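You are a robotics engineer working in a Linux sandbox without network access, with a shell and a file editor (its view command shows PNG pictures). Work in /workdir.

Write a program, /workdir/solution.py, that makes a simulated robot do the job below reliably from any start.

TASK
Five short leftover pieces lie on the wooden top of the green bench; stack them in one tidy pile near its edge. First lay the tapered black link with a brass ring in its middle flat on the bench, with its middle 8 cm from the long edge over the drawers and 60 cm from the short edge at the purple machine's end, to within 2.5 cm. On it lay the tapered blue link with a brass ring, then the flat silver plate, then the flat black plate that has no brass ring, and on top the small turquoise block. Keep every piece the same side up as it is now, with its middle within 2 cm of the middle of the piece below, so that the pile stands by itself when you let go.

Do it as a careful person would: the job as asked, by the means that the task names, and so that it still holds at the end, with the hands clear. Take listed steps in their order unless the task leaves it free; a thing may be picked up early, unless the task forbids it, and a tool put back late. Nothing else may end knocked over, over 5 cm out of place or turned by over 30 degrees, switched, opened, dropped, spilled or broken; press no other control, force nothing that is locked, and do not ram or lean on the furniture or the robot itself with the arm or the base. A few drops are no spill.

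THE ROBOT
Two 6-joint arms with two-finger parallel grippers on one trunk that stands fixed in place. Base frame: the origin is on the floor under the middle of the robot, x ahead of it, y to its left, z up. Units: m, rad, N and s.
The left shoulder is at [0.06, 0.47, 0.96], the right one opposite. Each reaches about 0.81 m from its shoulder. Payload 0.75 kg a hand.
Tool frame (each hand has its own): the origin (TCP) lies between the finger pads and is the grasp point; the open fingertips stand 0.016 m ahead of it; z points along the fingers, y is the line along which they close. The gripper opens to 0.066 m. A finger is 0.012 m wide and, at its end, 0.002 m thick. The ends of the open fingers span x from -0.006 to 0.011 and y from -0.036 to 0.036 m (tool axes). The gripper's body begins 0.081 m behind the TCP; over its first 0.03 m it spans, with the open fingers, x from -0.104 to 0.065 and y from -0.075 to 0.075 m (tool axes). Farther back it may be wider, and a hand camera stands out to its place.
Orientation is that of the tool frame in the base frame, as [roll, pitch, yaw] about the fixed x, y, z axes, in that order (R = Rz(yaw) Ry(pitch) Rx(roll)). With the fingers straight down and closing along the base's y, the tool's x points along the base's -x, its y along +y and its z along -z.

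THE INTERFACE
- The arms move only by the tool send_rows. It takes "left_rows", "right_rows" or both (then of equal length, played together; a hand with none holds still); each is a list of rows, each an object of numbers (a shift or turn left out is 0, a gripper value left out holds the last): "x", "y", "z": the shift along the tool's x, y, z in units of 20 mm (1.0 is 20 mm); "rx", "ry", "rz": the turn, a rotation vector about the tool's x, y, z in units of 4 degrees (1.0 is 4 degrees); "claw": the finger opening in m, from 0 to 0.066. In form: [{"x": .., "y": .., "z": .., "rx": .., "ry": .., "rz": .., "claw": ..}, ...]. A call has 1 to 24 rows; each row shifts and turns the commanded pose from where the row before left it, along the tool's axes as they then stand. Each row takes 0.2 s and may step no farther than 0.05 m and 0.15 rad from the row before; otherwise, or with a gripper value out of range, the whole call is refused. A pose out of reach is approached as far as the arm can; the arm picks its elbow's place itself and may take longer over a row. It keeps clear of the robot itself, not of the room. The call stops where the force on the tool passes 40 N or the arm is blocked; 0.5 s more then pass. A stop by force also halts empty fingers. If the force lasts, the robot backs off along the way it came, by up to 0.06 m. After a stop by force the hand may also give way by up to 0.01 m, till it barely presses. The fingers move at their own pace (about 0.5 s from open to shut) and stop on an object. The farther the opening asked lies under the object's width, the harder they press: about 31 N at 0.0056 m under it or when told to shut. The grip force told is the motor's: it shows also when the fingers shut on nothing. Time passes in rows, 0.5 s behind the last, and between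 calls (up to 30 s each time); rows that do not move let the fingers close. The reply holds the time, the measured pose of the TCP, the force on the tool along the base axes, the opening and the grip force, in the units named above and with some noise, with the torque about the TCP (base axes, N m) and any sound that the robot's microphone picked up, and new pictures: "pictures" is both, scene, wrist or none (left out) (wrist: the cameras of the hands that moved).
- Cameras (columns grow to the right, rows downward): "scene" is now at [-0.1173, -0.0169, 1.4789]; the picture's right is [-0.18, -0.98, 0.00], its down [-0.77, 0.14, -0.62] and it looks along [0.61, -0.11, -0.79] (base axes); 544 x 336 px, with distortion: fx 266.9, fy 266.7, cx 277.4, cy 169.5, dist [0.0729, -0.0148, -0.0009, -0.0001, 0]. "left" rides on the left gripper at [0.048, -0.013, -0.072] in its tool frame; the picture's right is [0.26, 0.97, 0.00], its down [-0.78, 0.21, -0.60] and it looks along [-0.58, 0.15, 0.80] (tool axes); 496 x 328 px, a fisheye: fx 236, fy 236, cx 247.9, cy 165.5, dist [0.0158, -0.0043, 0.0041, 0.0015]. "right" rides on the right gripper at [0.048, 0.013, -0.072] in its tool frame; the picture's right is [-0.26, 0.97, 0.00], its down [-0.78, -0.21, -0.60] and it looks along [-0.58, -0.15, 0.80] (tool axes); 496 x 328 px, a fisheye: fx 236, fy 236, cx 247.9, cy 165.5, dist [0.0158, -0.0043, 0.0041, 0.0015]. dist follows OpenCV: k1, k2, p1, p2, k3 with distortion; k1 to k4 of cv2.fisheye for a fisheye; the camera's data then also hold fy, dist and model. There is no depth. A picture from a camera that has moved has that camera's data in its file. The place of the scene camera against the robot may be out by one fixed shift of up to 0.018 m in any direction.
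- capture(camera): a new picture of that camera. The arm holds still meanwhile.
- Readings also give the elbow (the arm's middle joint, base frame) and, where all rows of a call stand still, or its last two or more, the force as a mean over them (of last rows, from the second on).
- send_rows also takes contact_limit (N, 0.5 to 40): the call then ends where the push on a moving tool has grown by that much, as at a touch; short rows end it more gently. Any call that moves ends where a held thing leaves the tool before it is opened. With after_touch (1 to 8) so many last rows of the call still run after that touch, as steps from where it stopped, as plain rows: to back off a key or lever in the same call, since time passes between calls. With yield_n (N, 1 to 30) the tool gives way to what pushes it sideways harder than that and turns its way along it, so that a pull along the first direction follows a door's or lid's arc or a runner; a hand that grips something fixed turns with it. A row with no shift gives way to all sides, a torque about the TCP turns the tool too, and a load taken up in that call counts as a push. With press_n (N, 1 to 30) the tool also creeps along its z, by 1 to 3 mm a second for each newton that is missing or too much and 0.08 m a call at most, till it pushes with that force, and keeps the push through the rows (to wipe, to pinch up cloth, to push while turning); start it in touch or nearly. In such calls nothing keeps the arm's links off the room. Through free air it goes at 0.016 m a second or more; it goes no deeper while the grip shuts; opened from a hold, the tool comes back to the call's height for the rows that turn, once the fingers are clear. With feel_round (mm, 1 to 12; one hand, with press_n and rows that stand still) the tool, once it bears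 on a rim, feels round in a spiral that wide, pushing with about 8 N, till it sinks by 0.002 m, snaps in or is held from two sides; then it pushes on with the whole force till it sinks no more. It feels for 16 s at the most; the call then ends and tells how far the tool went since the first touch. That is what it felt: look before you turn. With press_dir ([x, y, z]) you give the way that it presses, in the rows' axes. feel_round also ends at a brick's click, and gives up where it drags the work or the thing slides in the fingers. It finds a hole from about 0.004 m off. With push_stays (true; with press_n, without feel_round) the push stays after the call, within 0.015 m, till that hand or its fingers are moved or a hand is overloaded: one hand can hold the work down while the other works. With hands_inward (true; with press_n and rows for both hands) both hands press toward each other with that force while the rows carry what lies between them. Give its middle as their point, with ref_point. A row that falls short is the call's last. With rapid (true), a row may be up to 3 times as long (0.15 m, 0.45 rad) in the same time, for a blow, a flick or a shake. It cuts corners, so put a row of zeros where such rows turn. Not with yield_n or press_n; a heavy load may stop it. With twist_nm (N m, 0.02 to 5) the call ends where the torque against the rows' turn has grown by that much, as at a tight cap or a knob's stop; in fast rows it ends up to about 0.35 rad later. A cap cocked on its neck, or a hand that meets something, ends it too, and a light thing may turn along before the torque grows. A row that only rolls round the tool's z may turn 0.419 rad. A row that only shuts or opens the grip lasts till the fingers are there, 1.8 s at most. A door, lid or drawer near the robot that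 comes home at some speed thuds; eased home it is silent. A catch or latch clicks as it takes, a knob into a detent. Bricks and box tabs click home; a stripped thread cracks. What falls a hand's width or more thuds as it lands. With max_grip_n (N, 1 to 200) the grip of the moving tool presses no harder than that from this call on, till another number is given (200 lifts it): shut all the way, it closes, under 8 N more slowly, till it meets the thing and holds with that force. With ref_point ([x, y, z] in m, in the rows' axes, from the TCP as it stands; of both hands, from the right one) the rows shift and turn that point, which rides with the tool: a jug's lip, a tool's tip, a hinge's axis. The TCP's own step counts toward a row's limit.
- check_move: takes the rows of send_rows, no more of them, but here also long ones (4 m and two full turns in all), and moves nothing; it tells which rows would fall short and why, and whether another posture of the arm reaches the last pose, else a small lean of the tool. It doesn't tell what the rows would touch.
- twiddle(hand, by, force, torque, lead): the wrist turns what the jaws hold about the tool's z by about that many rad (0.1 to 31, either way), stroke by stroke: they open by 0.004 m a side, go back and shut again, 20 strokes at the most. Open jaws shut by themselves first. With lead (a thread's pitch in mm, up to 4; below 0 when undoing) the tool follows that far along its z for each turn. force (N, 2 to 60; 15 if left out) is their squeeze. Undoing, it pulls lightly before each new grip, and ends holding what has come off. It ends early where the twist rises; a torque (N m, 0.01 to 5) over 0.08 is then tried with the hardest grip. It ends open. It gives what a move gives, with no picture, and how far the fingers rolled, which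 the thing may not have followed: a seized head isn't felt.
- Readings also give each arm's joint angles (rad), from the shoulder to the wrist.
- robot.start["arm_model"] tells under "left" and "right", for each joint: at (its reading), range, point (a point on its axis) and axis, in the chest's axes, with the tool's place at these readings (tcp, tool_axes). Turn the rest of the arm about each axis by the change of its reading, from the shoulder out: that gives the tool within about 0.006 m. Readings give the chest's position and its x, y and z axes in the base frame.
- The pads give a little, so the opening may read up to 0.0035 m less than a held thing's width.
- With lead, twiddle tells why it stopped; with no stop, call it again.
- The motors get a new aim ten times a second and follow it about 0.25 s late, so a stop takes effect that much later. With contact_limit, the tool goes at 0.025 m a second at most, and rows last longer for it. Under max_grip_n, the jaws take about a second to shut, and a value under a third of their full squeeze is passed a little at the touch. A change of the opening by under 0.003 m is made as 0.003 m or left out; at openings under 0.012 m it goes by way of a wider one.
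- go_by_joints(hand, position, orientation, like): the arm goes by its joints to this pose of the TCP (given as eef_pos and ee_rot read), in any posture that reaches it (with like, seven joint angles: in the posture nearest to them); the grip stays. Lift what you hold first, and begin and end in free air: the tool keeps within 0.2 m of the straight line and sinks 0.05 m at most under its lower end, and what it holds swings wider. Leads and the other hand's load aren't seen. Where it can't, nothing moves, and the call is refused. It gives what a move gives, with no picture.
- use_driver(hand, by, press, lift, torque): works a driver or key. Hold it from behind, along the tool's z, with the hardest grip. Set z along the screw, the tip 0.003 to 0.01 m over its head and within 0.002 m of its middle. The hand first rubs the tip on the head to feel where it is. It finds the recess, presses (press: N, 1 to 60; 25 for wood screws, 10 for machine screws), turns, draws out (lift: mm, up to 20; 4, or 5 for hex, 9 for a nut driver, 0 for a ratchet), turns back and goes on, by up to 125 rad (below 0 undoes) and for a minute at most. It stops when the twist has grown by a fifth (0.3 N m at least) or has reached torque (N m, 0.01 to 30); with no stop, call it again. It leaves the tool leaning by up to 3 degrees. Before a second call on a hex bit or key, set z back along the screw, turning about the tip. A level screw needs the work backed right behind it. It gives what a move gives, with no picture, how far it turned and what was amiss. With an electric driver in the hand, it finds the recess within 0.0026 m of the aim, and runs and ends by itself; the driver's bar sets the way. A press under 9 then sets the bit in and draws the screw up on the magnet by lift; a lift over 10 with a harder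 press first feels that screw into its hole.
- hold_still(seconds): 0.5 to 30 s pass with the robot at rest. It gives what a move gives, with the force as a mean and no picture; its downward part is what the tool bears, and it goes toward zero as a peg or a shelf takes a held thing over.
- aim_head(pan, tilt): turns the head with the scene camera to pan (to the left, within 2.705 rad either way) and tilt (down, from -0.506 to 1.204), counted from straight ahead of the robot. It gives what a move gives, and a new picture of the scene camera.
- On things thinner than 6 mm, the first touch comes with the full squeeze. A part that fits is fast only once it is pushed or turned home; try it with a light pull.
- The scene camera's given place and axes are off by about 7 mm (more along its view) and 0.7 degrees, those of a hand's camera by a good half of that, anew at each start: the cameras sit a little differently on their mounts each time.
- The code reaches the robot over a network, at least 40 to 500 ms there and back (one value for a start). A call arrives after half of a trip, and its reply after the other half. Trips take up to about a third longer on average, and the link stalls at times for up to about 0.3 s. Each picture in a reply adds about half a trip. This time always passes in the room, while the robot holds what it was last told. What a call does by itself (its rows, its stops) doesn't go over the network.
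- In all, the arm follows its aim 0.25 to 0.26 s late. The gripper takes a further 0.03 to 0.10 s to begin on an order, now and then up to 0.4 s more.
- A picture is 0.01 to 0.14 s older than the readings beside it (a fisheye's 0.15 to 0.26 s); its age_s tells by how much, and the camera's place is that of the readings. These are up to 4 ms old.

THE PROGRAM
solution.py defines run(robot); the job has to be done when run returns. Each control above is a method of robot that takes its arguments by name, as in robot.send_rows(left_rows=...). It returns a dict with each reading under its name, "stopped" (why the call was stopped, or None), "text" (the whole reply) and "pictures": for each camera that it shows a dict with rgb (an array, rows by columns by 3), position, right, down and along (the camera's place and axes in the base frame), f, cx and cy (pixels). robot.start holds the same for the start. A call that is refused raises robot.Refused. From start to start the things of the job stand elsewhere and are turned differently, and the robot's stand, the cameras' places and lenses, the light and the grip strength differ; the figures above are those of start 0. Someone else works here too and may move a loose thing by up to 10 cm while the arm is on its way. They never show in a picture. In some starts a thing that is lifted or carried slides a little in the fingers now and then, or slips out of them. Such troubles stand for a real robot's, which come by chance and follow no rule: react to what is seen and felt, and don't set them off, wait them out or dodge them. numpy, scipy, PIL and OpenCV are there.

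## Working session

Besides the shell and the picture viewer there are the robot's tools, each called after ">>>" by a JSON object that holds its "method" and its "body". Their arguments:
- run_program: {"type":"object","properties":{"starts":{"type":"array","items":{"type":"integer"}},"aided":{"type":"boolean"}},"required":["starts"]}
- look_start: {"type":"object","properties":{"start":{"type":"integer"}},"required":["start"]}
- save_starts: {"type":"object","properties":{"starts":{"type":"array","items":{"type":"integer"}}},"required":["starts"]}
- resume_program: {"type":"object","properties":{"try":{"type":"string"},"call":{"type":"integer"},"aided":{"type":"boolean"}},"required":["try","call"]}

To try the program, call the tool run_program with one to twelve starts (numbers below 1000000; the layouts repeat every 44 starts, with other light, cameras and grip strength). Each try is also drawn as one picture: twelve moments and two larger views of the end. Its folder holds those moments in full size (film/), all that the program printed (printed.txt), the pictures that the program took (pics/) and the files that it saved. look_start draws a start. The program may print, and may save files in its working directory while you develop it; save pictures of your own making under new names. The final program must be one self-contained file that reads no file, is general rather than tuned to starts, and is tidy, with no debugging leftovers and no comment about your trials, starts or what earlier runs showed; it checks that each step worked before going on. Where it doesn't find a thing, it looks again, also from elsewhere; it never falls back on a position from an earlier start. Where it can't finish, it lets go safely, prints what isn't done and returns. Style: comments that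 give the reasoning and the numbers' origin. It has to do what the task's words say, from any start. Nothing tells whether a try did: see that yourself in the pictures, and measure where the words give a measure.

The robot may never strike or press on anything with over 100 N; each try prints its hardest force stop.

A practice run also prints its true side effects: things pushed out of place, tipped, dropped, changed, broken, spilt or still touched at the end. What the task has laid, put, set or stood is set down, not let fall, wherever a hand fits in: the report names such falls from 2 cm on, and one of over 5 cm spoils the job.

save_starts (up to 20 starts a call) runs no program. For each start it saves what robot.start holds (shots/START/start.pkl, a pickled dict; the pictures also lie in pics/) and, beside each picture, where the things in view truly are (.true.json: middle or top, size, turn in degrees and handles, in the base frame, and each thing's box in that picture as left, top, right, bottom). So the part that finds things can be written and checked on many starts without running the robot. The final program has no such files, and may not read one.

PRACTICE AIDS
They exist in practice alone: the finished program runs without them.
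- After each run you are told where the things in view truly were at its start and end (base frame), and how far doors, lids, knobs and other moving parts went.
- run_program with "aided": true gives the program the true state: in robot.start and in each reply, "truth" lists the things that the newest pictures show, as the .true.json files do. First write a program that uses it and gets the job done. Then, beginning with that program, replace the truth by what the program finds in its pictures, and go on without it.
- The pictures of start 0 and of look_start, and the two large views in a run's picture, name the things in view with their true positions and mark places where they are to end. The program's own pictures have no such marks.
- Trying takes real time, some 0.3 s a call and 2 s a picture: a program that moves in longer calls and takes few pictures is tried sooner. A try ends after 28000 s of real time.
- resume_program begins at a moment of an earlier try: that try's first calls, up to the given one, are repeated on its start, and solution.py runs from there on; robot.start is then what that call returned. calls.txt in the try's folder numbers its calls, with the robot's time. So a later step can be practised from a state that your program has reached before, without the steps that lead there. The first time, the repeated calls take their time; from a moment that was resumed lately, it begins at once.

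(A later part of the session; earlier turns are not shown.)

>>> {"method": "run_program", "body": {"starts": [102,89,104,97,134,136,137,138,139,142,147,149], "aided": true}}

```text
start 102: the program ran to its end; ended at 567 s after 299 calls; force stops 0; side effects: none; picture: runs/017_start102/film.png
truly, at the start (base frame, m): rocker link middle [0.334, 0.036, 0.908], turned 90.0 degrees; wheel bench middle [0.644, 0.25, 0.45], turned -90.0 degrees; rocker link middle [0.347, 0.16, 0.908], turned 90.0 degrees; brake adapter middle [0.479, -0.307, 0.905], turned 90.0 degrees; brake adapter middle [0.49, 0.306, 0.905], turned -180.0 degrees; hose block middle [0.559, 0.181, 0.91], turned 90.0 degrees; spoke clamp jaw middle [0.522, -0.33, 0.965], slid to 0.0 (shut 0.0, open 0.034); spoke clamp lever middle [0.59, -0.33, 1.002], turned to 0.0 degrees (shut 0.0, open 60.0); gauge needle middle [0.722, 0.145, 1.07], turned to 135.0 degrees (shut 0.0, open 270.0); rotor feeler middle [0.714, 0.125, 0.995], slid to 0.0 (shut 0.0, open 0.02); spoke tension meter middle [0.462, 0.55, 0.91], turned -90.0 degrees
truly, at the end (base frame, m): rocker link middle [0.385, 0.047, 0.908], turned 90.0 degrees; wheel bench middle [0.644, 0.25, 0.45], turned -90.0 degrees; rocker link middle [0.384, 0.048, 0.924], turned 90.0 degrees; brake adapter middle [0.387, 0.051, 0.937], turned -90.0 degrees; brake adapter middle [0.386, 0.051, 0.947], turned 90.0 degrees; hose block middle [0.386, 0.048, 0.962], turned 90.0 degrees; red spoke key middle [0.4, 0.75, 0.904], turned -70.0 degrees; spoke tension meter middle [0.462, 0.55, 0.91], turned -90.0 degrees; rim feeler middle [0.588, 0.83, 1.09], slid to 0.0 (shut 0.0, open 0.02); spoke threader crank middle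 [0.55, -0.503, 0.944], turned to 0.0 degrees (shut 0.0, open 360.0)
truly, parts that move: spoke clamp jaw slides from 0 (shut) to 34 (open) mm: 0 at the start, 0 to 0 on the way, 0 at the end; spoke clamp lever turns from 0 (shut) to 60 (open) degrees: 0 at the start, 0 to 0 on the way, 0 at the end; gauge needle turns from 0 (shut) to 270 (open) degrees: 135 at the start, 135 to 135 on the way, 135 at the end; rotor feeler slides from 0 (shut) to 20 (open) mm: 0 at the start, 0 to 0 on the way, 0 at the end; rim feeler slides from 0 (shut) to 20 (open) mm: 0 at the start, 0 to 0 on the way, 0 at the end; spoke threader crank turns from 0 (shut) to 360 (open) degrees: 0 at the start, 0 to 0 on the way, 0 at the end; wheel bench upper right drawer slides from 0 (shut) to 380 (open) mm: 0 at the start, 0 to 0 on the way, 0 at the end; wheel bench lower right drawer slides from 0 (shut) to 380 (open) mm: 0 at the start, 0 to 0 on the way, 0 at the end
Setback: the black link doesn't show on the pile
Setback: the blue link isn't where it was
The pile stands.

start 89: the program ran to its end; ended at 431 s after 221 calls; force stops 0; side effects: none; picture: runs/017_start89/film.png
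truly, at the start (base frame, m): rocker link middle [0.313, -0.097, 0.908], turned 90.0 degrees; wheel bench middle [0.644, 0.2, 0.45], turned -90.0 degrees; rocker link middle [0.34, 0.185, 0.908], turned 90.0 degrees; brake adapter middle [0.483, -0.25, 0.905], turned 90.0 degrees; brake adapter middle [0.56, 0.288, 0.905], turned -180.0 degrees; hose block middle [0.605, 0.116, 0.91], turned 90.0 degrees; spoke clamp jaw middle [0.522, -0.38, 0.965], slid to 0.0 (shut 0.0, open 0.034); spoke clamp lever middle [0.59, -0.38, 1.002], turned to 0.0 degrees (shut 0.0, open 60.0)
truly, at the end (base frame, m): rocker link middle [0.386, 0.003, 0.908], turned 87.0 degrees; wheel bench middle [0.644, 0.2, 0.45], turned -90.0 degrees; rocker link middle [0.389, -0.001, 0.924], turned 87.0 degrees; brake adapter middle [0.39, -0.001, 0.937], turned 87.0 degrees; brake adapter middle [0.391, -0.002, 0.947], turned 87.0 degrees; hose block middle [0.391, -0.002, 0.962], turned 88.0 degrees; red spoke key middle [0.4, 0.7, 0.904], turned -70.0 degrees; rim feeler middle [0.588, 0.78, 1.09], slid to 0.0 (shut 0.0, open 0.02); spoke tension meter middle [0.46, 0.5, 0.91], turned -90.0 degrees; spoke threader crank middle [0.55, -0.553, 0.944], turned to 0.0 degrees (shut 0.0, open 360.0); thread rolling die middle [0.565, -0.454, 0.962], turned to 0.0 degrees (shut 0.0, open 360.0)
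truly, parts that move: spoke clamp jaw slides from 0 (shut) to 34 (open) mm: 0 at the start, 0 to 0 on the way, 0 at the end; spoke clamp lever turns from 0 (shut) to 60 (open) degrees: 0 at the start, 0 to 0 on the way, 0 at the end; spoke threader crank turns from 0 (shut) to 360 (open) degrees: 0 at the start, 0 to 0 on the way, 0 at the end; thread rolling die turns from 0 (shut) to 360 (open) degrees: 0 at the start, 0 to 0 on the way, 0 at the end; rim feeler slides from 0 (shut) to 20 (open) mm: 0 at the start, 0 to 0 on the way, 0 at the end; wheel bench upper right drawer slides from 0 (shut) to 380 (open) mm: 0 at the start, 0 to 0 on the way, 0 at the end; rotor feeler slides from 0 (shut) to 20 (open) mm: 0 at the start, 0 to 0 on the way, 0 at the end; wheel bench lower right drawer slides from 0 (shut) to 380 (open) mm: 0 at the start, 0 to 0 on the way, 0 at the end
The pile stands.

start 104: the program ran to its end; ended at 421 s after 223 calls; force stops 0; side effects: none; picture: runs/017_start104/film.png
truly, at the start (base frame, m): rocker link middle [0.481, -0.009, 0.908], turned 90.0 degrees; wheel bench middle [0.644, 0.2, 0.45], turned -90.0 degrees; rocker link middle [0.36, 0.15, 0.908], turned 90.0 degrees; brake adapter middle [0.415, -0.115, 0.905], turned 90.0 degrees; brake adapter middle [0.431, 0.302, 0.905], turned -180.0 degrees; hose block middle [0.584, 0.198, 0.91], turned 90.0 degrees; spoke threader crank middle [0.55, -0.553, 0.944], turned to 0.0 degrees (shut 0.0, open 360.0); spoke clamp jaw middle [0.522, -0.38, 0.965], slid to 0.0 (shut 0.0, open 0.034); spoke clamp lever middle [0.59, -0.38, 1.002], turned to 0.0 degrees (shut 0.0, open 60.0); gauge needle middle [0.722, 0.095, 1.07], turned to 135.0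 degrees (shut 0.0, open 270.0); rotor feeler middle [0.714, 0.075, 0.995], slid to 0.0 (shut 0.0, open 0.02); spoke tension meter middle [0.4, 0.581, 0.91], turned -90.0 degrees
truly, at the end (base frame, m): rocker link middle [0.385, -0.001, 0.908], turned 90.0 degrees; wheel bench middle [0.644, 0.2, 0.45], turned -90.0 degrees; rocker link middle [0.384, -0.019, 0.924], turned 90.0 degrees; brake adapter middle [0.384, -0.016, 0.937], turned 89.0 degrees; brake adapter middle [0.386, -0.02, 0.947], turned -91.0 degrees; hose block middle [0.391, -0.018, 0.962], turned 90.0 degrees; red spoke key middle [0.4, 0.7, 0.904], turned -70.0 degrees; spoke tension meter middle [0.4, 0.581, 0.91], turned -90.0 degrees; rim feeler middle [0.588, 0.78, 1.09], slid to 0.0 (shut 0.0, open 0.02); spoke threader crank middle [0.55, -0.553, 0.944], turned to 0.0 degrees (shut 0.0, open 360.0); thread rolling die middle [0.564, -0.454, 0.962], turned to 0.0 degrees (shut 0.0, open 360.0)
truly, parts that move: spoke threader crank turns from 0 (shut) to 360 (open) degrees: 0 at the start, 0 to 0 on the way, 0 at the end; spoke clamp jaw slides from 0 (shut) to 34 (open) mm: 0 at the start, 0 to 0 on the way, 0 at the end; spoke clamp lever turns from 0 (shut) to 60 (open) degrees: 0 at the start, 0 to 0 on the way, 0 at the end; gauge needle turns from 0 (shut) to 270 (open) degrees: 135 at the start, 135 to 135 on the way, 135 at the end; rotor feeler slides from 0 (shut) to 20 (open) mm: 0 at the start, 0 to 0 on the way, 0 at the end; rim feeler slides from 0 (shut) to 20 (open) mm: 0 at the start, 0 to 0 on the way, 0 at the end; thread rolling die turns from 0 (shut) to 360 (open) degrees: 0 at the start, 0 to 0 on the way, 0 at the end; rotor on the gauge turns from 0 (shut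) to 360 (open) degrees: 0 at the start, 0 to 0 on the way, 0 at the end
Setback: the silver plate isn't where it was
The pile stands.

start 97: the program ran to its end; ended at 538 s after 244 calls; force stops 0; side effects: none; picture: runs/017_start97/film.png
truly, at the start (base frame, m): rocker link middle [0.357, -0.068, 0.908], turned 90.0 degrees; wheel bench middle [0.594, 0.15, 0.45], turned -90.0 degrees; rocker link middle [0.472, 0.155, 0.908], turned 90.0 degrees; brake adapter middle [0.434, -0.275, 0.905], turned 90.0 degrees; brake adapter middle [0.474, 0.067, 0.905], turned -180.0 degrees; hose block middle [0.574, -0.112, 0.91], turned 90.0 degrees; spoke clamp jaw middle [0.472, -0.43, 0.965], slid to 0.0 (shut 0.0, open 0.034); spoke clamp lever middle [0.54, -0.43, 1.002], turned to 0.0 degrees (shut 0.0, open 60.0); gauge needle middle [0.672, 0.045, 1.07], turned to 135.0 degrees (shut 0.0, open 270.0); rotor feeler middle [0.664, 0.025, 0.995], slid to 0.0 (shut 0.0, open 0.02); spoke tension meter middle [0.402, 0.45, 0.91], turned -90.0 degrees; thread rolling die middle [0.514, -0.504, 0.962], turned to 0.0 degrees (shut 0.0, open 360.0); rag middle [0.68, -0.247, 0.903], its own corners [[0.749, -0.317, 0.906], [0.751, -0.179, 0.905], [0.612, -0.176, 0.903], [0.61, -0.315, 0.904]], 100% lying open; wheel bench upper right drawer middle [0.491, -0.214, 0.714], slid to 0.0 (shut 0.0, open 0.38)
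truly, at the end (base frame, m): rocker link middle [0.335, -0.045, 0.908], turned 89.0 degrees; wheel bench middle [0.594, 0.15, 0.45], turned -90.0 degrees; rocker link middle [0.335, -0.046, 0.924], turned 89.0 degrees; brake adapter middle [0.336, -0.044, 0.937], turned 89.0 degrees; brake adapter middle [0.335, -0.047, 0.947], turned 89.0 degrees; hose block middle [0.336, -0.043, 0.962], turned 89.0 degrees; red spoke key middle [0.35, 0.65, 0.904], turned -70.0 degrees; spoke threader crank middle [0.5, -0.603, 0.944], turned to 0.0 degrees (shut 0.0, open 360.0); spoke tension meter middle [0.402, 0.45, 0.91], turned -90.0 degrees; thread rolling die middle [0.514, -0.504, 0.962], turned to 0.0 degrees (shut 0.0, open 360.0); spoke clamp jaw middle [0.472, -0.43, 0.965], slid to 0.0 (shut 0.0, open 0.034); spoke clamp lever middle [0.54, -0.43, 1.002], turned to 0.0 degrees (shut 0.0, open 60.0)
truly, parts that move: spoke clamp jaw slides from 0 (shut) to 34 (open) mm: 0 at the start, 0 to 0 on the way, 0 at the end; spoke clamp lever turns from 0 (shut) to 60 (open) degrees: 0 at the start, 0 to 0 on the way, 0 at the end; gauge needle turns from 0 (shut) to 270 (open) degrees: 135 at the start, 135 to 135 on the way, 135 at the end; rotor feeler slides from 0 (shut) to 20 (open) mm: 0 at the start, 0 to 0 on the way, 0 at the end; thread rolling die turns from 0 (shut) to 360 (open) degrees: 0 at the start, 0 to 0 on the way, 0 at the end; wheel bench upper right drawer slides from 0 (shut) to 380 (open) mm: 0 at the start, 0 to 0 on the way, 0 at the end; spoke threader crank turns from 0 (shut) to 360 (open) degrees: 0 at the start, 0 to 0 on the way, 0 at the end; rim feeler slides from 0 (shut) to 20 (open) mm: 0 at the start, 0 to 0 on the way, 0 at the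 end
Setback: the turquoise block is out of this grip's reach
The pile stands.

start 134: the program ran to its end; ended at 463 s after 250 calls; force stops 0; side effects: none; picture: runs/017_start134/film.png
truly, at the start (base frame, m): rocker link middle [0.419, 0.106, 0.908], turned 90.0 degrees; wheel bench middle [0.644, 0.25, 0.45], turned -90.0 degrees; rocker link middle [0.457, 0.305, 0.908], turned 90.0 degrees; brake adapter middle [0.47, -0.175, 0.905], turned 90.0 degrees; brake adapter middle [0.474, 0.397, 0.905], turned -180.0 degrees; hose block middle [0.551, 0.114, 0.91], turned 90.0 degrees; spoke clamp jaw middle [0.522, -0.33, 0.965], slid to 0.0 (shut 0.0, open 0.034); spoke tension meter middle [0.4, 0.598, 0.91], turned -90.0 degrees; gauge needle middle [0.722, 0.145, 1.07], turned to 135.0 degrees (shut 0.0, open 270.0); spoke clamp lever middle [0.59, -0.33, 1.002], turned to 0.0 degrees (shut 0.0, open 60.0); wheel bench upper right drawer middle [0.541, -0.114, 0.714], slid to 0.0 (shut 0.0, open 0.38)
truly, at the end (base frame, m): rocker link middle [0.381, 0.051, 0.908], turned 89.0 degrees; wheel bench middle [0.644, 0.25, 0.45], turned -90.0 degrees; rocker link middle [0.382, 0.051, 0.924], turned 89.0 degrees; brake adapter middle [0.38, 0.051, 0.937], turned 89.0 degrees; brake adapter middle [0.379, 0.05, 0.947], turned -91.0 degrees; hose block middle [0.38, 0.048, 0.962], turned 89.0 degrees; red spoke key middle [0.4, 0.75, 0.904], turned -70.0 degrees; spoke tension meter middle [0.4, 0.598, 0.91], turned -90.0 degrees; rim feeler middle [0.588, 0.83, 1.09], slid to 0.0 (shut 0.0, open 0.02); spoke threader crank middle [0.55, -0.503, 0.944], turned to 0.0 degrees (shut 0.0, open 360.0)
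truly, parts that move: spoke clamp jaw slides from 0 (shut) to 34 (open) mm: 0 at the start, 0 to 0 on the way, 0 at the end; gauge needle turns from 0 (shut) to 270 (open) degrees: 135 at the start, 135 to 135 on the way, 135 at the end; spoke clamp lever turns from 0 (shut) to 60 (open) degrees: 0 at the start, 0 to 0 on the way, 0 at the end; wheel bench upper right drawer slides from 0 (shut) to 380 (open) mm: 0 at the start, 0 to 0 on the way, 0 at the end; spoke threader crank turns from 0 (shut) to 360 (open) degrees: 0 at the start, 0 to 0 on the way, 0 at the end; thread rolling die turns from 0 (shut) to 360 (open) degrees: 0 at the start, 0 to 0 on the way, 0 at the end; rim feeler slides from 0 (shut) to 20 (open) mm: 0 at the start, 0 to 0 on the way, 0 at the end; rotor feeler slides from 0 (shut) to 20 (open) mm: 0 at the start, 0 to 0 on the way, 0 at the end
The pile stands.

start 136: the program ran to its end; ended at 510 s after 255 calls; force stops 0; side effects: none; picture: runs/017_start136/film.png
truly, at the start (base frame, m): rocker link middle [0.467, -0.035, 0.908], turned 90.0 degrees; wheel bench middle [0.644, 0.25, 0.45], turned -90.0 degrees; rocker link middle [0.384, 0.186, 0.908], turned 90.0 degrees; brake adapter middle [0.468, -0.141, 0.905], turned 90.0 degrees; brake adapter middle [0.553, 0.193, 0.905], turned -180.0 degrees; hose block middle [0.511, 0.096, 0.91], turned 90.0 degrees; spoke clamp jaw middle [0.522, -0.33, 0.965], slid to 0.0 (shut 0.0, open 0.034); spoke clamp lever middle [0.59, -0.33, 1.002], turned to 0.0 degrees (shut 0.0, open 60.0); gauge needle middle [0.722, 0.145, 1.07], turned to 135.0 degrees (shut 0.0, open 270.0); rotor feeler middle [0.714, 0.125, 0.995], slid to 0.0 (shut 0.0, open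 0.02); spoke tension meter middle [0.466, 0.55, 0.91], turned -90.0 degrees; wheel bench upper right drawer middle [0.541, -0.114, 0.714], slid to 0.0 (shut 0.0, open 0.38)
truly, at the end (base frame, m): rocker link middle [0.383, 0.054, 0.908], turned 90.0 degrees; wheel bench middle [0.644, 0.25, 0.45], turned -90.0 degrees; rocker link middle [0.383, 0.051, 0.924], turned 90.0 degrees; brake adapter middle [0.383, 0.055, 0.937], turned 90.0 degrees; brake adapter middle [0.385, 0.056, 0.947], turned 90.0 degrees; hose block middle [0.388, 0.054, 0.962], turned 89.0 degrees; red spoke key middle [0.4, 0.75, 0.904], turned -70.0 degrees; spoke tension meter middle [0.466, 0.55, 0.91], turned -90.0 degrees; rim feeler middle [0.588, 0.83, 1.09], slid to 0.0 (shut 0.0, open 0.02); spoke threader crank middle [0.55, -0.503, 0.944], turned to 0.0 degrees (shut 0.0, open 360.0)
truly, parts that move: spoke clamp jaw slides from 0 (shut) to 34 (open) mm: 0 at the start, 0 to 0 on the way, 0 at the end; spoke clamp lever turns from 0 (shut) to 60 (open) degrees: 0 at the start, 0 to 0 on the way, 0 at the end; gauge needle turns from 0 (shut) to 270 (open) degrees: 135 at the start, 135 to 135 on the way, 135 at the end; rotor feeler slides from 0 (shut) to 20 (open) mm: 0 at the start, 0 to 0 on the way, 0 at the end; wheel bench upper right drawer slides from 0 (shut) to 380 (open) mm: 0 at the start, 0 to 0 on the way, 0 at the end; spoke threader crank turns from 0 (shut) to 360 (open) degrees: 0 at the start, 0 to 0 on the way, 0 at the end; rim feeler slides from 0 (shut) to 20 (open) mm: 0 at the start, 0 to 0 on the way, 0 at the end; thread rolling die turns from 0 (shut) to 360 (open) degrees: 0 at the start, 0 to 0 on the way, 0 at the end
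Setback: the black link isn't where it was
The pile stands.

start 137: the program ran to its end; ended at 684 s after 323 calls; force stops 0; side effects: none; picture: runs/017_start137/film.png
truly, at the start (base frame, m): rocker link middle [0.484, 0.04, 0.908], turned 90.0 degrees; wheel bench middle [0.694, 0.3, 0.45], turned -90.0 degrees; rocker link middle [0.413, 0.225, 0.908], turned 90.0 degrees; brake adapter middle [0.536, -0.135, 0.905], turned 90.0 degrees; brake adapter middle [0.531, 0.295, 0.905], turned -180.0 degrees; hose block middle [0.549, 0.166, 0.91], turned 90.0 degrees; spoke threader crank middle [0.6, -0.453, 0.944], turned to 0.0 degrees (shut 0.0, open 360.0); spoke tension meter middle [0.45, 0.647, 0.91], turned -90.0 degrees; thread rolling die middle [0.614, -0.354, 0.962], turned to 0.0 degrees (shut 0.0, open 360.0); spoke clamp jaw middle [0.572, -0.28, 0.965], slid to 0.0 (shut 0.0, open 0.034); gauge needle middle [0.772, 0.195, 1.07], turned to 135.0 degrees (shut 0.0, open 270.0); rotor feeler middle [0.764, 0.175, 0.995], slid to 0.0 (shut 0.0, open 0.02); spoke clamp lever middle [0.64, -0.28, 1.002], turned to 0.0 degrees (shut 0.0, open 60.0)
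truly, at the end (base frame, m): rocker link middle [0.431, 0.094, 0.908], turned 92.0 degrees; wheel bench middle [0.694, 0.3, 0.45], turned -90.0 degrees; rocker link middle [0.431, 0.092, 0.924], turned 91.0 degrees; brake adapter middle [0.433, 0.096, 0.937], turned 90.0 degrees; brake adapter middle [0.433, 0.097, 0.947], turned -89.0 degrees; hose block middle [0.434, 0.096, 0.962], turned 89.0 degrees; spoke tension meter middle [0.45, 0.647, 0.91], turned -90.0 degrees; red spoke key middle [0.45, 0.8, 0.904], turned -70.0 degrees
truly, parts that move: spoke threader crank turns from 0 (shut) to 360 (open) degrees: 0 at the start, 0 to 0 on the way, 0 at the end; thread rolling die turns from 0 (shut) to 360 (open) degrees: 0 at the start, 0 to 0 on the way, 0 at the end; spoke clamp jaw slides from 0 (shut) to 34 (open) mm: 0 at the start, 0 to 0 on the way, 0 at the end; gauge needle turns from 0 (shut) to 270 (open) degrees: 135 at the start, 135 to 135 on the way, 135 at the end; rotor feeler slides from 0 (shut) to 20 (open) mm: 0 at the start, 0 to 0 on the way, 0 at the end; spoke clamp lever turns from 0 (shut) to 60 (open) degrees: 0 at the start, 0 to 0 on the way, 0 at the end; rotor on the gauge turns from 0 (shut) to 360 (open) degrees: 0 at the start, 0 to 0 on the way, 0 at the end; wheel bench upper right drawer slides from 0 (shut) to 380 (open) mm: 0 at the start, 0 to 0 on the way, 0 at the end
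Setback: no clear way for the silver plate
The pile stands.

start 138: the program ran to its end; ended at 500 s after 251 calls; force stops 0; side effects: none; picture: runs/017_start138/film.png
truly, at the start (base frame, m): rocker link middle [0.378, 0.015, 0.908], turned 90.0 degrees; wheel bench middle [0.694, 0.3, 0.45], turned -90.0 degrees; rocker link middle [0.479, 0.262, 0.908], turned 90.0 degrees; brake adapter middle [0.51, -0.122, 0.905], turned 90.0 degrees; brake adapter middle [0.408, 0.285, 0.905], turned -180.0 degrees; hose block middle [0.618, 0.091, 0.91], turned 90.0 degrees; spoke clamp jaw middle [0.572, -0.28, 0.965], slid to 0.0 (shut 0.0, open 0.034); spoke clamp lever middle [0.64, -0.28, 1.002], turned to 0.0 degrees (shut 0.0, open 60.0); gauge needle middle [0.772, 0.195, 1.07], turned to 135.0 degrees (shut 0.0, open 270.0)
truly, at the end (base frame, m): rocker link middle [0.44, 0.098, 0.908], turned 90.0 degrees; wheel bench middle [0.694, 0.3, 0.45], turned -90.0 degrees; rocker link middle [0.442, 0.098, 0.924], turned 91.0 degrees; brake adapter middle [0.445, 0.098, 0.937], turned 90.0 degrees; brake adapter middle [0.448, 0.098, 0.947], turned -90.0 degrees; hose block middle [0.45, 0.099, 0.962], turned 89.0 degrees; spoke tension meter middle [0.45, 0.656, 0.91], turned -90.0 degrees; red spoke key middle [0.45, 0.8, 0.904], turned -70.0 degrees; rim feeler middle [0.638, 0.88, 1.09], slid to 0.0 (shut 0.0, open 0.02)
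truly, parts that move: spoke clamp jaw slides from 0 (shut) to 34 (open) mm: 0 at the start, 0 to 0 on the way, 0 at the end; spoke clamp lever turns from 0 (shut) to 60 (open) degrees: 0 at the start, 0 to 0 on the way, 0 at the end; gauge needle turns from 0 (shut) to 270 (open) degrees: 135 at the start, 135 to 135 on the way, 135 at the end; spoke threader crank turns from 0 (shut) to 360 (open) degrees: 0 at the start, 0 to 0 on the way, 0 at the end; rim feeler slides from 0 (shut) to 20 (open) mm: 0 at the start, 0 to 0 on the way, 0 at the end; rotor feeler slides from 0 (shut) to 20 (open) mm: 0 at the start, 0 to 0 on the way, 0 at the end; wheel bench upper right drawer slides from 0 (shut) to 380 (open) mm: 0 at the start, 0 to 0 on the way, 0 at the end; thread rolling die turns from 0 (shut) to 360 (open) degrees: 0 at the start, 0 to 0 on the way, 0 at the end
Setback: the left hand is held up
The pile stands.

start 139: the program ran to its end; ended at 489 s after 226 calls; force stops 0; side effects: none; picture: runs/017_start139/film.png
truly, at the start (base frame, m): rocker link middle [0.358, -0.151, 0.908], turned 90.0 degrees; wheel bench middle [0.594, 0.05, 0.45], turned -90.0 degrees; rocker link middle [0.303, 0.046, 0.908], turned 90.0 degrees; brake adapter middle [0.41, -0.274, 0.905], turned 90.0 degrees; brake adapter middle [0.471, 0.171, 0.905], turned -180.0 degrees; hose block middle [0.459, -0.131, 0.91], turned 90.0 degrees; rotor feeler middle [0.664, -0.075, 0.995], slid to 0.0 (shut 0.0, open 0.02); gauge needle middle [0.672, -0.055, 1.07], turned to 135.0 degrees (shut 0.0, open 270.0); spoke clamp jaw middle [0.472, -0.53, 0.965], slid to 0.0 (shut 0.0, open 0.034); spoke tension meter middle [0.35, 0.42, 0.91],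 turned -90.0 degrees; spoke clamp lever middle [0.54, -0.53, 1.002], turned to 0.0 degrees (shut 0.0, open 60.0)
truly, at the end (base frame, m): rocker link middle [0.33, -0.149, 0.908], turned 90.0 degrees; wheel bench middle [0.594, 0.05, 0.45], turned -90.0 degrees; rocker link middle [0.331, -0.146, 0.924], turned 90.0 degrees; brake adapter middle [0.331, -0.146, 0.937], turned 90.0 degrees; brake adapter middle [0.332, -0.149, 0.947], turned 91.0 degrees; hose block middle [0.332, -0.148, 0.962], turned 91.0 degrees; red spoke key middle [0.35, 0.55, 0.904], turned -70.0 degrees; rim feeler middle [0.538, 0.63, 1.09], slid to 0.0 (shut 0.0, open 0.02); spoke threader crank middle [0.5, -0.703, 0.944], turned to 0.0 degrees (shut 0.0, open 360.0); spoke clamp jaw middle [0.472, -0.53, 0.965], slid to 0.0 (shut 0.0, open 0.034); thread rolling die middle [0.514, -0.604, 0.962], turned to 0.0 degrees (shut 0.0, open 360.0); spoke clamp lever middle [0.54, -0.53, 1.002], turned to 0.0 degrees (shut 0.0, open 60.0); spoke tension meter middle [0.35, 0.42, 0.91], turned -90.0 degrees
truly, parts that move: rotor feeler slides from 0 (shut) to 20 (open) mm: 0 at the start, 0 to 0 on the way, 0 at the end; gauge needle turns from 0 (shut) to 270 (open) degrees: 135 at the start, 135 to 135 on the way, 135 at the end; spoke clamp jaw slides from 0 (shut) to 34 (open) mm: 0 at the start, 0 to 0 on the way, 0 at the end; spoke clamp lever turns from 0 (shut) to 60 (open) degrees: 0 at the start, 0 to 0 on the way, 0 at the end; rim feeler slides from 0 (shut) to 20 (open) mm: 0 at the start, 0 to 0 on the way, 0 at the end; spoke threader crank turns from 0 (shut) to 360 (open) degrees: 0 at the start, 0 to 0 on the way, 0 at the end; thread rolling die turns from 0 (shut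) to 360 (open) degrees: 0 at the start, 0 to 0 on the way, 0 at the end; rotor on the gauge turns from 0 (shut) to 360 (open) degrees: 0 at the start, 0 to 0 on the way, 0 at the end
Setback: the silver plate isn't where it was
The pile stands.

start 142: the program ran to its end; ended at 462 s after 212 calls; force stops 0; side effects: none; picture: runs/017_start142/film.png
truly, at the start (base frame, m): rocker link middle [0.385, 0.13, 0.908], turned 90.0 degrees; wheel bench middle [0.644, 0.3, 0.45], turned -90.0 degrees; rocker link middle [0.478, 0.336, 0.908], turned 90.0 degrees; brake adapter middle [0.389, -0.086, 0.905], turned 90.0 degrees; brake adapter middle [0.428, 0.464, 0.905], turned -180.0 degrees; hose block middle [0.578, 0.117, 0.91], turned 90.0 degrees; spoke threader crank middle [0.55, -0.453, 0.944], turned to 0.0 degrees (shut 0.0, open 360.0); thread rolling die middle [0.564, -0.354, 0.962], turned to 0.0 degrees (shut 0.0, open 360.0); spoke clamp jaw middle [0.522, -0.28, 0.965], slid to 0.0 (shut 0.0, open 0.034); spoke clamp lever middle [0.59, -0.28, 1.002], turned to 0.0 degrees (shut 0.0, open 60.0); spoke tension meter middle [0.4, 0.661, 0.91], turned -90.0 degrees; red spoke key middle [0.4, 0.8, 0.904], turned -70.0 degrees
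truly, at the end (base frame, m): rocker link middle [0.383, 0.099, 0.908], turned 90.0 degrees; wheel bench middle [0.644, 0.3, 0.45], turned -90.0 degrees; rocker link middle [0.384, 0.098, 0.924], turned 90.0 degrees; brake adapter middle [0.386, 0.098, 0.937], turned 90.0 degrees; brake adapter middle [0.387, 0.098, 0.947], turned 90.0 degrees; hose block middle [0.388, 0.094, 0.962], turned 90.0 degrees; spoke tension meter middle [0.4, 0.661, 0.91], turned -90.0 degrees; red spoke key middle [0.4, 0.8, 0.904], turned -70.0 degrees; rim feeler middle [0.588, 0.88, 1.09], slid to 0.0 (shut 0.0, open 0.02); spoke threader crank middle [0.55, -0.453, 0.944], turned to 0.0 degrees (shut 0.0, open 360.0)
truly, parts that move: spoke threader crank turns from 0 (shut) to 360 (open) degrees: 0 at the start, 0 to 0 on the way, 0 at the end; thread rolling die turns from 0 (shut) to 360 (open) degrees: 0 at the start, 0 to 0 on the way, 0 at the end; spoke clamp jaw slides from 0 (shut) to 34 (open) mm: 0 at the start, 0 to 0 on the way, 0 at the end; spoke clamp lever turns from 0 (shut) to 60 (open) degrees: 0 at the start, 0 to 0 on the way, 0 at the end; wheel in the truing stand turns from 0 (shut) to 360 (open) degrees: 0 at the start, 0 to 0 on the way, 0 at the end; rim feeler slides from 0 (shut) to 20 (open) mm: 0 at the start, 0 to 0 on the way, 0 at the end; rotor feeler slides from 0 (shut) to 20 (open) mm: 0 at the start, 0 to 0 on the way, 0 at the end; rotor on the gauge turns from 0 (shut) to 360 (open) degrees: 0 at the start, 0 to 0 on the way, 0 at the end
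The pile stands.

start 147: the program ran to its end; ended at 513 s after 247 calls; force stops 0; side effects: none; picture: runs/017_start147/film.png
truly, at the start (base frame, m): rocker link middle [0.3, -0.083, 0.908], turned 90.0 degrees; wheel bench middle [0.594, 0.25, 0.45], turned -90.0 degrees; rocker link middle [0.282, 0.214, 0.908], turned 90.0 degrees; brake adapter middle [0.351, -0.234, 0.905], turned 90.0 degrees; brake adapter middle [0.501, 0.241, 0.905], turned -180.0 degrees; hose block middle [0.572, 0.096, 0.91], turned 90.0 degrees; gauge needle middle [0.672, 0.145, 1.07], turned to 135.0 degrees (shut 0.0, open 270.0); spoke tension meter middle [0.423, 0.55, 0.91], turned -90.0 degrees; rotor feeler middle [0.664, 0.125, 0.995], slid to 0.0 (shut 0.0, open 0.02); spoke clamp jaw middle [0.472, -0.33, 0.965], slid to 0.0 (shut 0.0, open 0.034); spoke clamp lever middle [0.54, -0.33, 1.002], turned to 0.0 degrees (shut 0.0, open 60.0); thread rolling die middle [0.515, -0.404, 0.962], turned to 0.0 degrees (shut 0.0, open 360.0); wheel bench upper right drawer middle [0.491, -0.114, 0.714], slid to 0.0 (shut 0.0, open 0.38); rotor on the gauge middle [0.747, 0.067, 1.05], turned to 0.0 degrees (shut 0.0, open 360.0); rag middle [0.68, -0.147, 0.903], its own corners [[0.749, -0.216, 0.906], [0.751, -0.079, 0.905], [0.613, -0.076, 0.903], [0.61, -0.215, 0.904]], 100% lying open
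truly, at the end (base frame, m): rocker link middle [0.331, 0.049, 0.908], turned 91.0 degrees; wheel bench middle [0.594, 0.25, 0.45], turned -90.0 degrees; rocker link middle [0.33, 0.048, 0.924], turned 92.0 degrees; brake adapter middle [0.331, 0.049, 0.937], turned 92.0 degrees; brake adapter middle [0.33, 0.049, 0.947], turned 92.0 degrees; hose block middle [0.332, 0.047, 0.962], turned 93.0 degrees; red spoke key middle [0.35, 0.75, 0.904], turned -70.0 degrees; spoke tension meter middle [0.423, 0.55, 0.91], turned -90.0 degrees; rim feeler middle [0.538, 0.83, 1.09], slid to 0.0 (shut 0.0, open 0.02); spoke threader crank middle [0.5, -0.503, 0.944], turned to 0.0 degrees (shut 0.0, open 360.0); thread rolling die middle [0.515, -0.404, 0.962], turned to 0.0 degrees (shut 0.0, open 360.0)
truly, parts that move: gauge needle turns from 0 (shut) to 270 (open) degrees: 135 at the start, 135 to 135 on the way, 135 at the end; rotor feeler slides from 0 (shut) to 20 (open) mm: 0 at the start, 0 to 0 on the way, 0 at the end; spoke clamp jaw slides from 0 (shut) to 34 (open) mm: 0 at the start, 0 to 0 on the way, 0 at the end; spoke clamp lever turns from 0 (shut) to 60 (open) degrees: 0 at the start, 0 to 0 on the way, 0 at the end; thread rolling die turns from 0 (shut) to 360 (open) degrees: 0 at the start, 0 to 0 on the way, 0 at the end; wheel bench upper right drawer slides from 0 (shut) to 380 (open) mm: 0 at the start, 0 to 0 on the way, 0 at the end; rotor on the gauge turns from 0 (shut) to 360 (open) degrees: 0 at the start, 0 to 0 on the way, 0 at the end; rim feeler slides from 0 (shut) to 20 (open) mm: 0 at the start, 0 to 0 on the way, 0 at the end
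Setback: the blue link isn't where it was
Setback: stopped in row 5 (left hand): the held thing left the tool; the commanded pose is now the measured one
The pile stands.

start 149: the program ran to its end; ended at 583 s after 268 calls; force stops 0; side effects: none; picture: runs/017_start149/film.png
truly, at the start (base frame, m): rocker link middle [0.34, -0.215, 0.908], turned 90.0 degrees; wheel bench middle [0.594, 0.05, 0.45], turned -90.0 degrees; rocker link middle [0.401, 0.092, 0.908], turned 90.0 degrees; brake adapter middle [0.424, -0.223, 0.905], turned 90.0 degrees; brake adapter middle [0.29, 0.152, 0.905], turned -180.0 degrees; hose block middle [0.54, -0.143, 0.91], turned 90.0 degrees; spoke tension meter middle [0.35, 0.389, 0.91], turned -90.0 degrees; rotor feeler middle [0.664, -0.075, 0.995], slid to 0.0 (shut 0.0, open 0.02); gauge needle middle [0.672, -0.055, 1.07], turned to 135.0 degrees (shut 0.0, open 270.0); spoke clamp jaw middle [0.472, -0.53, 0.965], slid to 0.0 (shut 0.0, open 0.034); spoke clamp lever middle [0.54, -0.53, 1.002], turned to 0.0 degrees (shut 0.0, open 60.0); wheel bench upper right drawer middle [0.491, -0.314, 0.714], slid to 0.0 (shut 0.0, open 0.38)
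truly, at the end (base frame, m): rocker link middle [0.331, -0.149, 0.908], turned 90.0 degrees; wheel bench middle [0.594, 0.05, 0.45], turned -90.0 degrees; rocker link middle [0.33, -0.152, 0.924], turned 90.0 degrees; brake adapter middle [0.331, -0.152, 0.937], turned 89.0 degrees; brake adapter middle [0.333, -0.152, 0.947], turned -91.0 degrees; hose block middle [0.332, -0.149, 0.962], turned 90.0 degrees; red spoke key middle [0.35, 0.55, 0.904], turned -70.0 degrees; spoke threader crank middle [0.5, -0.703, 0.944], turned to 0.0 degrees (shut 0.0, open 360.0); spoke clamp jaw middle [0.472, -0.53, 0.965], slid to 0.0 (shut 0.0, open 0.034); thread rolling die middle [0.514, -0.604, 0.962], turned to 0.0 degrees (shut 0.0, open 360.0); spoke clamp lever middle [0.54, -0.53, 1.002], turned to 0.0 degrees (shut 0.0, open 60.0); spoke tension meter middle [0.35, 0.389, 0.91], turned -90.0 degrees
truly, parts that move: rotor feeler slides from 0 (shut) to 20 (open) mm: 0 at the start, 0 to 0 on the way, 0 at the end; gauge needle turns from 0 (shut) to 270 (open) degrees: 135 at the start, 135 to 135 on the way, 135 at the end; spoke clamp jaw slides from 0 (shut) to 34 (open) mm: 0 at the start, 0 to 0 on the way, 0 at the end; spoke clamp lever turns from 0 (shut) to 60 (open) degrees: 0 at the start, 0 to 0 on the way, 0 at the end; wheel bench upper right drawer slides from 0 (shut) to 380 (open) mm: 0 at the start, 0 to 0 on the way, 0 at the end; rim feeler slides from 0 (shut) to 20 (open) mm: 0 at the start, 0 to 0 on the way, 0 at the end; spoke threader crank turns from 0 (shut) to 360 (open) degrees: 0 at the start, 0 to 0 on the way, 0 at the end; thread rolling die turns from 0 (shut) to 360 (open) degrees: 0 at the start, 0 to 0 on the way, 0 at the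 end
Setback: the black link isn't where it was
Setback: the blue link isn't where it was
Setback: the black plate isn't where it was
Setback: the turquoise block isn't where it was
The pile stands.
```

```bash
cd /workdir && grep -v "settle" runs/017_start104/log.txt | sed -n 7,70p | cut -c1-290
```

```text
 15 head strain [0] sc [] su [79] []
 15 SURVEY blal[180 590 0] 91 err[-1.0 -0.6 0.0] 1.1 | blul[59 750 -0] 90 err[-1.5 0.1 -0.0] -0.2 | silp[114 484 -0] 91 err[-1.3 -0.5 -0.0] 0.6 | blap[130 902 0] 1 err[-1.0 -0.1 0.0] 0.6 | turb[283 797 0] 92 err[-1.2 -0.5 0.0] 1.8  clutter 1
 15 PICK black link left lean 30 skew 0 aside 0 q [-0.72 0.99 0.69 -0.42 1.12 -2.19]
 16   grip 56 -> 55.9 hand [-67.5 1292.3 224.4]
 22 look l hand[178 648 104] moved[-1.1 6.5 6.1][-0.4 0.1 -0.2] strain[0] sc[87/99 82/20 95/23 31/2] su[100 75]  :: blal[180 590 -0] 90 err[-1.0 -0.8 -0.0] -0.3
 24 look l hand[179 609 49] moved[-1.0 -0.0 -1.4][-0.3 0.1 0.3] strain[1] sc[87/100 97/33] su[100 93 65]  :: blal[180 591 0] 90 err[-1.2 -0.5 0.0] -0.1 | silp[114 485 0] 90 err[-1.5 -0.5 0.0] -0.1
 29 look l hand[178 595 20] moved[-0.3 -0.0 0.0][0.0 0.0 -0.1] strain[0] sc[79/100 98/32] su[100 98 40]  :: blal[180 590 0] 90 err[-1.4 -0.5 0.0] -0.1 | silp[113 484 0] 90 err[-1.6 -0.6 0.0] -0.2
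 32   grip 0 -> 34.8 hand [178.9 593.2 19.6]
 33 PUT skew 0
 34   load su [100] state [1.5 -0.0 0.6] [0.5 0.2 0.2] open 34.8  LOAD[180.6 587.6 32.3] tilt[-0.2 -1.0] err[-1.5 -1.4 0.3] -0.1
 34 look l hand[180 592 52] moved[-0.2 0.0 -0.1][0.0 0.0 -0.0] strain[0] sc[96/59] su[93 65]  LOAD[180.5 587.6 32.2] tilt[-0.2 -1.0] err[-1.7 -1.3 0.2] -0.2 :: silp[113 484 0] 90 err[-1.8 -0.7 0.0] -0.3
 36   carried to [80 600 0] 90
 37   load su [100] state [1.5 -0.0 0.6] [0.5 0.3 0.2] open 34.8  LOAD[78.7 597.9 31.0] tilt[-0.1 0.1] err[-1.3 -0.0 -1.0] 0.1 TILT1
 37 look l hand[78 602 51] moved[-1.1 -0.4 0.5][-0.0 0.1 -0.2] strain[0] sc[81/20] su[20]  LOAD[77.6 597.5 31.5] tilt[-0.1 0.2] err[-2.4 -0.4 -0.5] -0.1 TILT1 :: 
 42   touch miss [2.4 -1.0 -0.2] F [-3.2, 0.8, 6.7]
 43   load su [100] state [1.3 -0.0 0.4] [0.6 -0.8 0.1] open 34.8  LOAD[82.6 598.8 0.0] tilt[-0.0 -0.5] err[-2.4 -0.2 0.0] 0.0
 44   grip 56 -> 55.8 hand [82.8 603.4 19.1]
 46 look l hand[81 634 71] moved[0.4 1.1 0.7][0.3 0.0 0.1] strain[1] sc[92/100 88/66] su[100 57 40]  :: blal[82 600 0] 90 err[-2.8 0.7 0.0] 0.0 | blul[57 748 -0] 91 err[-2.7 -1.5 -0.0] 1.1
 52 head strain [0] sc [89/100 71/100 90/100 89/100 69/100] su [99 100 100 99 100 79] []
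 52 SURVEY blal[83 599 0] 90 err[-2.1 0.1 0.0] 0.1 | blul[58 749 -0] 91 err[-2.4 -0.8 -0.0] 0.9 | silp[113 484 0] 90 err[-1.8 -0.6 0.0] -0.3 | blap[130 902 0] 1 err[-1.1 -0.2 0.0] 0.5 | turb[283 797 -0] 92 err[-1.5 -0.7 -0.0] 1.5  clutter 1
 52 PICK blue link left lean 12 skew 0 aside 0 q [-0.75 0.45 1.55 -0.17 1.00 -2.25]
 53   grip 56 -> 55.8 hand [-70.8 1294.9 236.8]
 58 look l hand[56 767 95] moved[0.1 -0.6 -2.3][-0.4 -0.1 0.5] strain[2] sc[85/100 84/55] su[100 100 58]  :: blul[59 750 0] 90 err[-1.3 -0.3 0.0] 0.3 | blap[129 903 0] 0 err[-2.1 0.8 0.0] 0.4
 60 look l hand[57 758 50] moved[-0.6 -0.1 -0.6][0.1 0.1 0.0] strain[1] sc[86/100 38/51] su[100 100 45]  :: blul[59 750 0] 90 err[-1.5 -0.0 0.0] 0.2 | blap[129 903 0] 1 err[-2.2 1.0 0.0] 0.7
 63 look l hand[57 752 19] moved[-0.6 0.2 -0.4][0.0 0.0 -0.1] strain[1] sc[79/98 26/45] su[100 25]  :: blul[58 750 0] 90 err[-1.8 0.0 0.0] 0.3
 66   grip 0 -> 34.8 hand [58.6 753.1 20.7]
 67 PUT skew 0
 68   load su [100] state [0.2 -0.0 -0.4] [0.5 -0.1 0.1] open 34.8  LOAD[58.0 750.5 29.6] tilt[0.1 -0.4] err[-2.1 -0.5 0.6] 0.5
 68 look l hand[58 754 50] moved[0.5 0.0 -0.1][0.0 -0.1 0.0] strain[1] sc[36/28] su[100 45]  LOAD[58.5 750.6 29.5] tilt[0.1 -0.6] err[-1.5 -0.4 0.5] 0.5 :: blap[129 903 0] 1 err[-2.4 1.2 0.0] 1.1
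 70   carried to [138 659 16] 90
 71   load su [100] state [0.3 -0.1 -0.5] [0.6 -0.3 0.2] open 34.8  LOAD[138.4 660.6 44.3] tilt[0.5 -0.3] err[-2.7 -1.4 0.3] 0.2
 71 look l hand[139 664 66] moved[0.4 0.1 1.2][-0.1 -0.2 -0.2] strain[1 0] sc[76/81 60/75] su[90 55]  LOAD[138.8 660.7 45.5] tilt[0.4 -0.5] err[-2.2 -1.4 1.5] -0.0 :: blap[129 903 -0] 1 err[-2.3 1.0 -0.0] 0.9
 71 look l hand[140 675 69] moved[1.4 11.2 4.6][-0.1 -0.9 -0.1] strain[2 1] sc[76/81 59/75] su[66 50]  LOAD[140.1 671.9 48.9] tilt[0.4 -1.2] err[-1.1 9.8 4.9] 0.0 :: blap[130 903 -0] 1 err[-1.5 0.7 -0.0] 1.4
 73   carried to [28 599 16] 90
 74   load su [100] state [0.3 -0.1 -0.5] [0.6 -0.1 0.1] open 34.8  LOAD[27.8 602.5 44.3] tilt[0.2 0.2] err[-1.1 9.4 3.3] -0.1 TILT2
 74 look l hand[27 613 60] moved[-1.3 7.3 -4.1][0.5 1.0 0.0] strain[3] sc[75/67 2/0] su[63 25]  LOAD[26.2 609.9 40.2] tilt[0.7 1.2] err[-2.6 16.8 -0.8] -0.1 TILT2 :: blal[82 598 0] 90 err[-3.1 -0.9 0.0] -0.1
 77   load su [100] state [0.3 -0.1 -0.4] [0.5 -0.3 0.1] open 34.8  LOAD[83.0 597.6 46.5] tilt[-0.0 0.4] err[-2.0 16.6 -0.5] -0.1 TILT1
 83   touch miss [0.4 -0.3 -0.8] F [-4.0, 6.7, 3.4]
 84   load su [98] state [0.1 -0.1 -0.7] [0.6 -1.4 0.1] open 34.8  LOAD[82.4 597.9 15.4] tilt[0.7 -0.2] err[-2.6 -1.2 15.4] 0.0
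 85   grip 56 -> 55.8 hand [82.6 600.6 35.4]
 87 look l hand[82 610 91] moved[0.9 -0.4 0.3][-0.1 -0.0 0.2] strain[0] sc[89/100 64/43] su[100 65 76]  :: blul[83 597 16] 90^ err[-2.4 -1.8 16.0] 0.0 | blap[129 903 -0] 1 err[-2.5 1.3 -0.0] 0.8
 94 head strain [0] sc [89/100 80/100 88/100 68/100] su [77 96 97 100 79] []
 94 SURVEY blal[82 598 0] 90 err[-3.3 -0.9 0.0] -0.1 | blul[82 597 16] 90^ err[-1.5 16.2 -0.0] -0.1 | silp[113 485 0] 90 err[-1.7 -0.3 0.0] -0.3 | blap[129 902 -0] 1 err[-2.0 0.4 -0.0] 0.8 | turb[282 797 -0] 91 err[-1.6 -0.6 -0.0] 1.4  clutter 1
 94 PICK silver plate right lean 22 skew 0 aside 0 q [0.68 0.60 1.33 0.36 0.99 2.08]
 95   grip 60 -> 60.0 hand [-72.6 -110.5 222.2]
100 look r hand[109 461 124] moved[-3.0 14.7 24.0][2.7 -0.2 -3.5] strain[5] sc[89/42 88/100] su[95 50 33]  :: blul[81 593 16] 90^ err[-2.6 11.5 -0.0] 0.0 | silp[116 488 0] 90 err[0.6 2.8 0.0] 0.1
102 look r hand[118 470 34] moved[1.9 -2.8 -9.8][1.0 1.5 -1.6] strain[16 14 13] sc[70/26 58/100] su[50]  :: 
102 FALLEN silver plate sure sc 58/100 70/100 89/100 80/100 66/100 55/99 45/96 58/72 tilt [0.4 -4.2] silp[114 490 18] 90 err[-1.5 5.4 18.3] 0.4
102 SETBACK in pick the silver plate isn't where it was
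103   grip 60 -> 60.0 hand [115.5 472.6 42.6]
110 head strain [0] sc [89/100 79/100 89/100 71/100] su [65 58 96 100 80] []
110 SURVEY blal[81 593 0] 90 err[-3.9 -5.6 0.0] -0.1 | blul[82 593 16] 90^ err[-2.2 11.5 -0.0] -0.3 | silp[110 489 16] 90 err[-5.3 4.1 15.7] 0.0 | blap[129 902 -0] 1 err[-1.6 0.4 -0.0] 0.8 | turb[283 798 -0] 91 err[-1.3 -0.4 -0.0] 1.4  clutter 1
110 PICK silver plate right lean -13 skew 0 aside 0 q [0.75 0.62 1.29 0.09 1.07 -0.94]
111   grip 60 -> 60.0 hand [-75.3 -97.0 253.9]
115 look r hand[93 458 111] moved[-8.3 -10.6 -7.4][2.8 3.8 -4.2] strain[6] sc[80/100 41/100 5/100 30/100] su[63 96 31]  :: blul[84 592 16] 92^ err[0.1 11.0 -0.1] -177.9 | silp[105 491 19] 86 err[-10.1 5.4 18.5] -3.8
117 look r hand[102 481 63] moved[0.9 0.4 1.3][-0.5 0.2 0.0] strain[5 5] sc[67/100 56/100] su[89 12]  :: silp[105 489 17] 86 err[-10.3 3.9 16.9] -3.9
120 look r hand[104 487 34] moved[-0.3 0.6 -0.0][-0.0 -0.0 0.0] strain[0 0] sc[54/100 63/100] su[91 1]  :: silp[105 488 17] 86 err[-9.8 3.0 17.0] -4.0
122   grip 0 -> 39.6 hand [104.3 483.8 37.2]
123 PUT skew 0
124   load su [87] state [-0.5 0.2 -0.0] [-0.2 -0.1 0.5] open 39.6  LOAD[103.6 488.3 44.4] tilt[3.3 -0.4] err[-10.4 3.1 16.4] -4.2
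124 look r hand[103 483 64] moved[-0.2 -0.4 -0.3][-0.2 0.1 0.0] strain[1 1] sc[53/42] su[43]  LOAD[103.3 487.8 44.1] tilt[3.1 -0.3] err[-10.7 2.6 16.1] -4.2 :: 
126   carried to [27 623 32] 90
127   load su [95] state [-0.6 0.2 -0.2] [-0.2 -0.4 0.5] open 39.6  LOAD[26.2 621.9 60.0] tilt[-0.3 0.1] err[-11.8 3.9 17.0] -3.3 TILT4
127 look r hand[28 619 80] moved[1.4 0.3 -0.0][-0.0 -0.0 0.1] strain[1 0] sc[64/93 19/100] su[28]  LOAD[27.6 622.2 60.0] tilt[-0.4 0.1] err[-10.4 4.2 17.0] -3.2 TILT4 :: 
```

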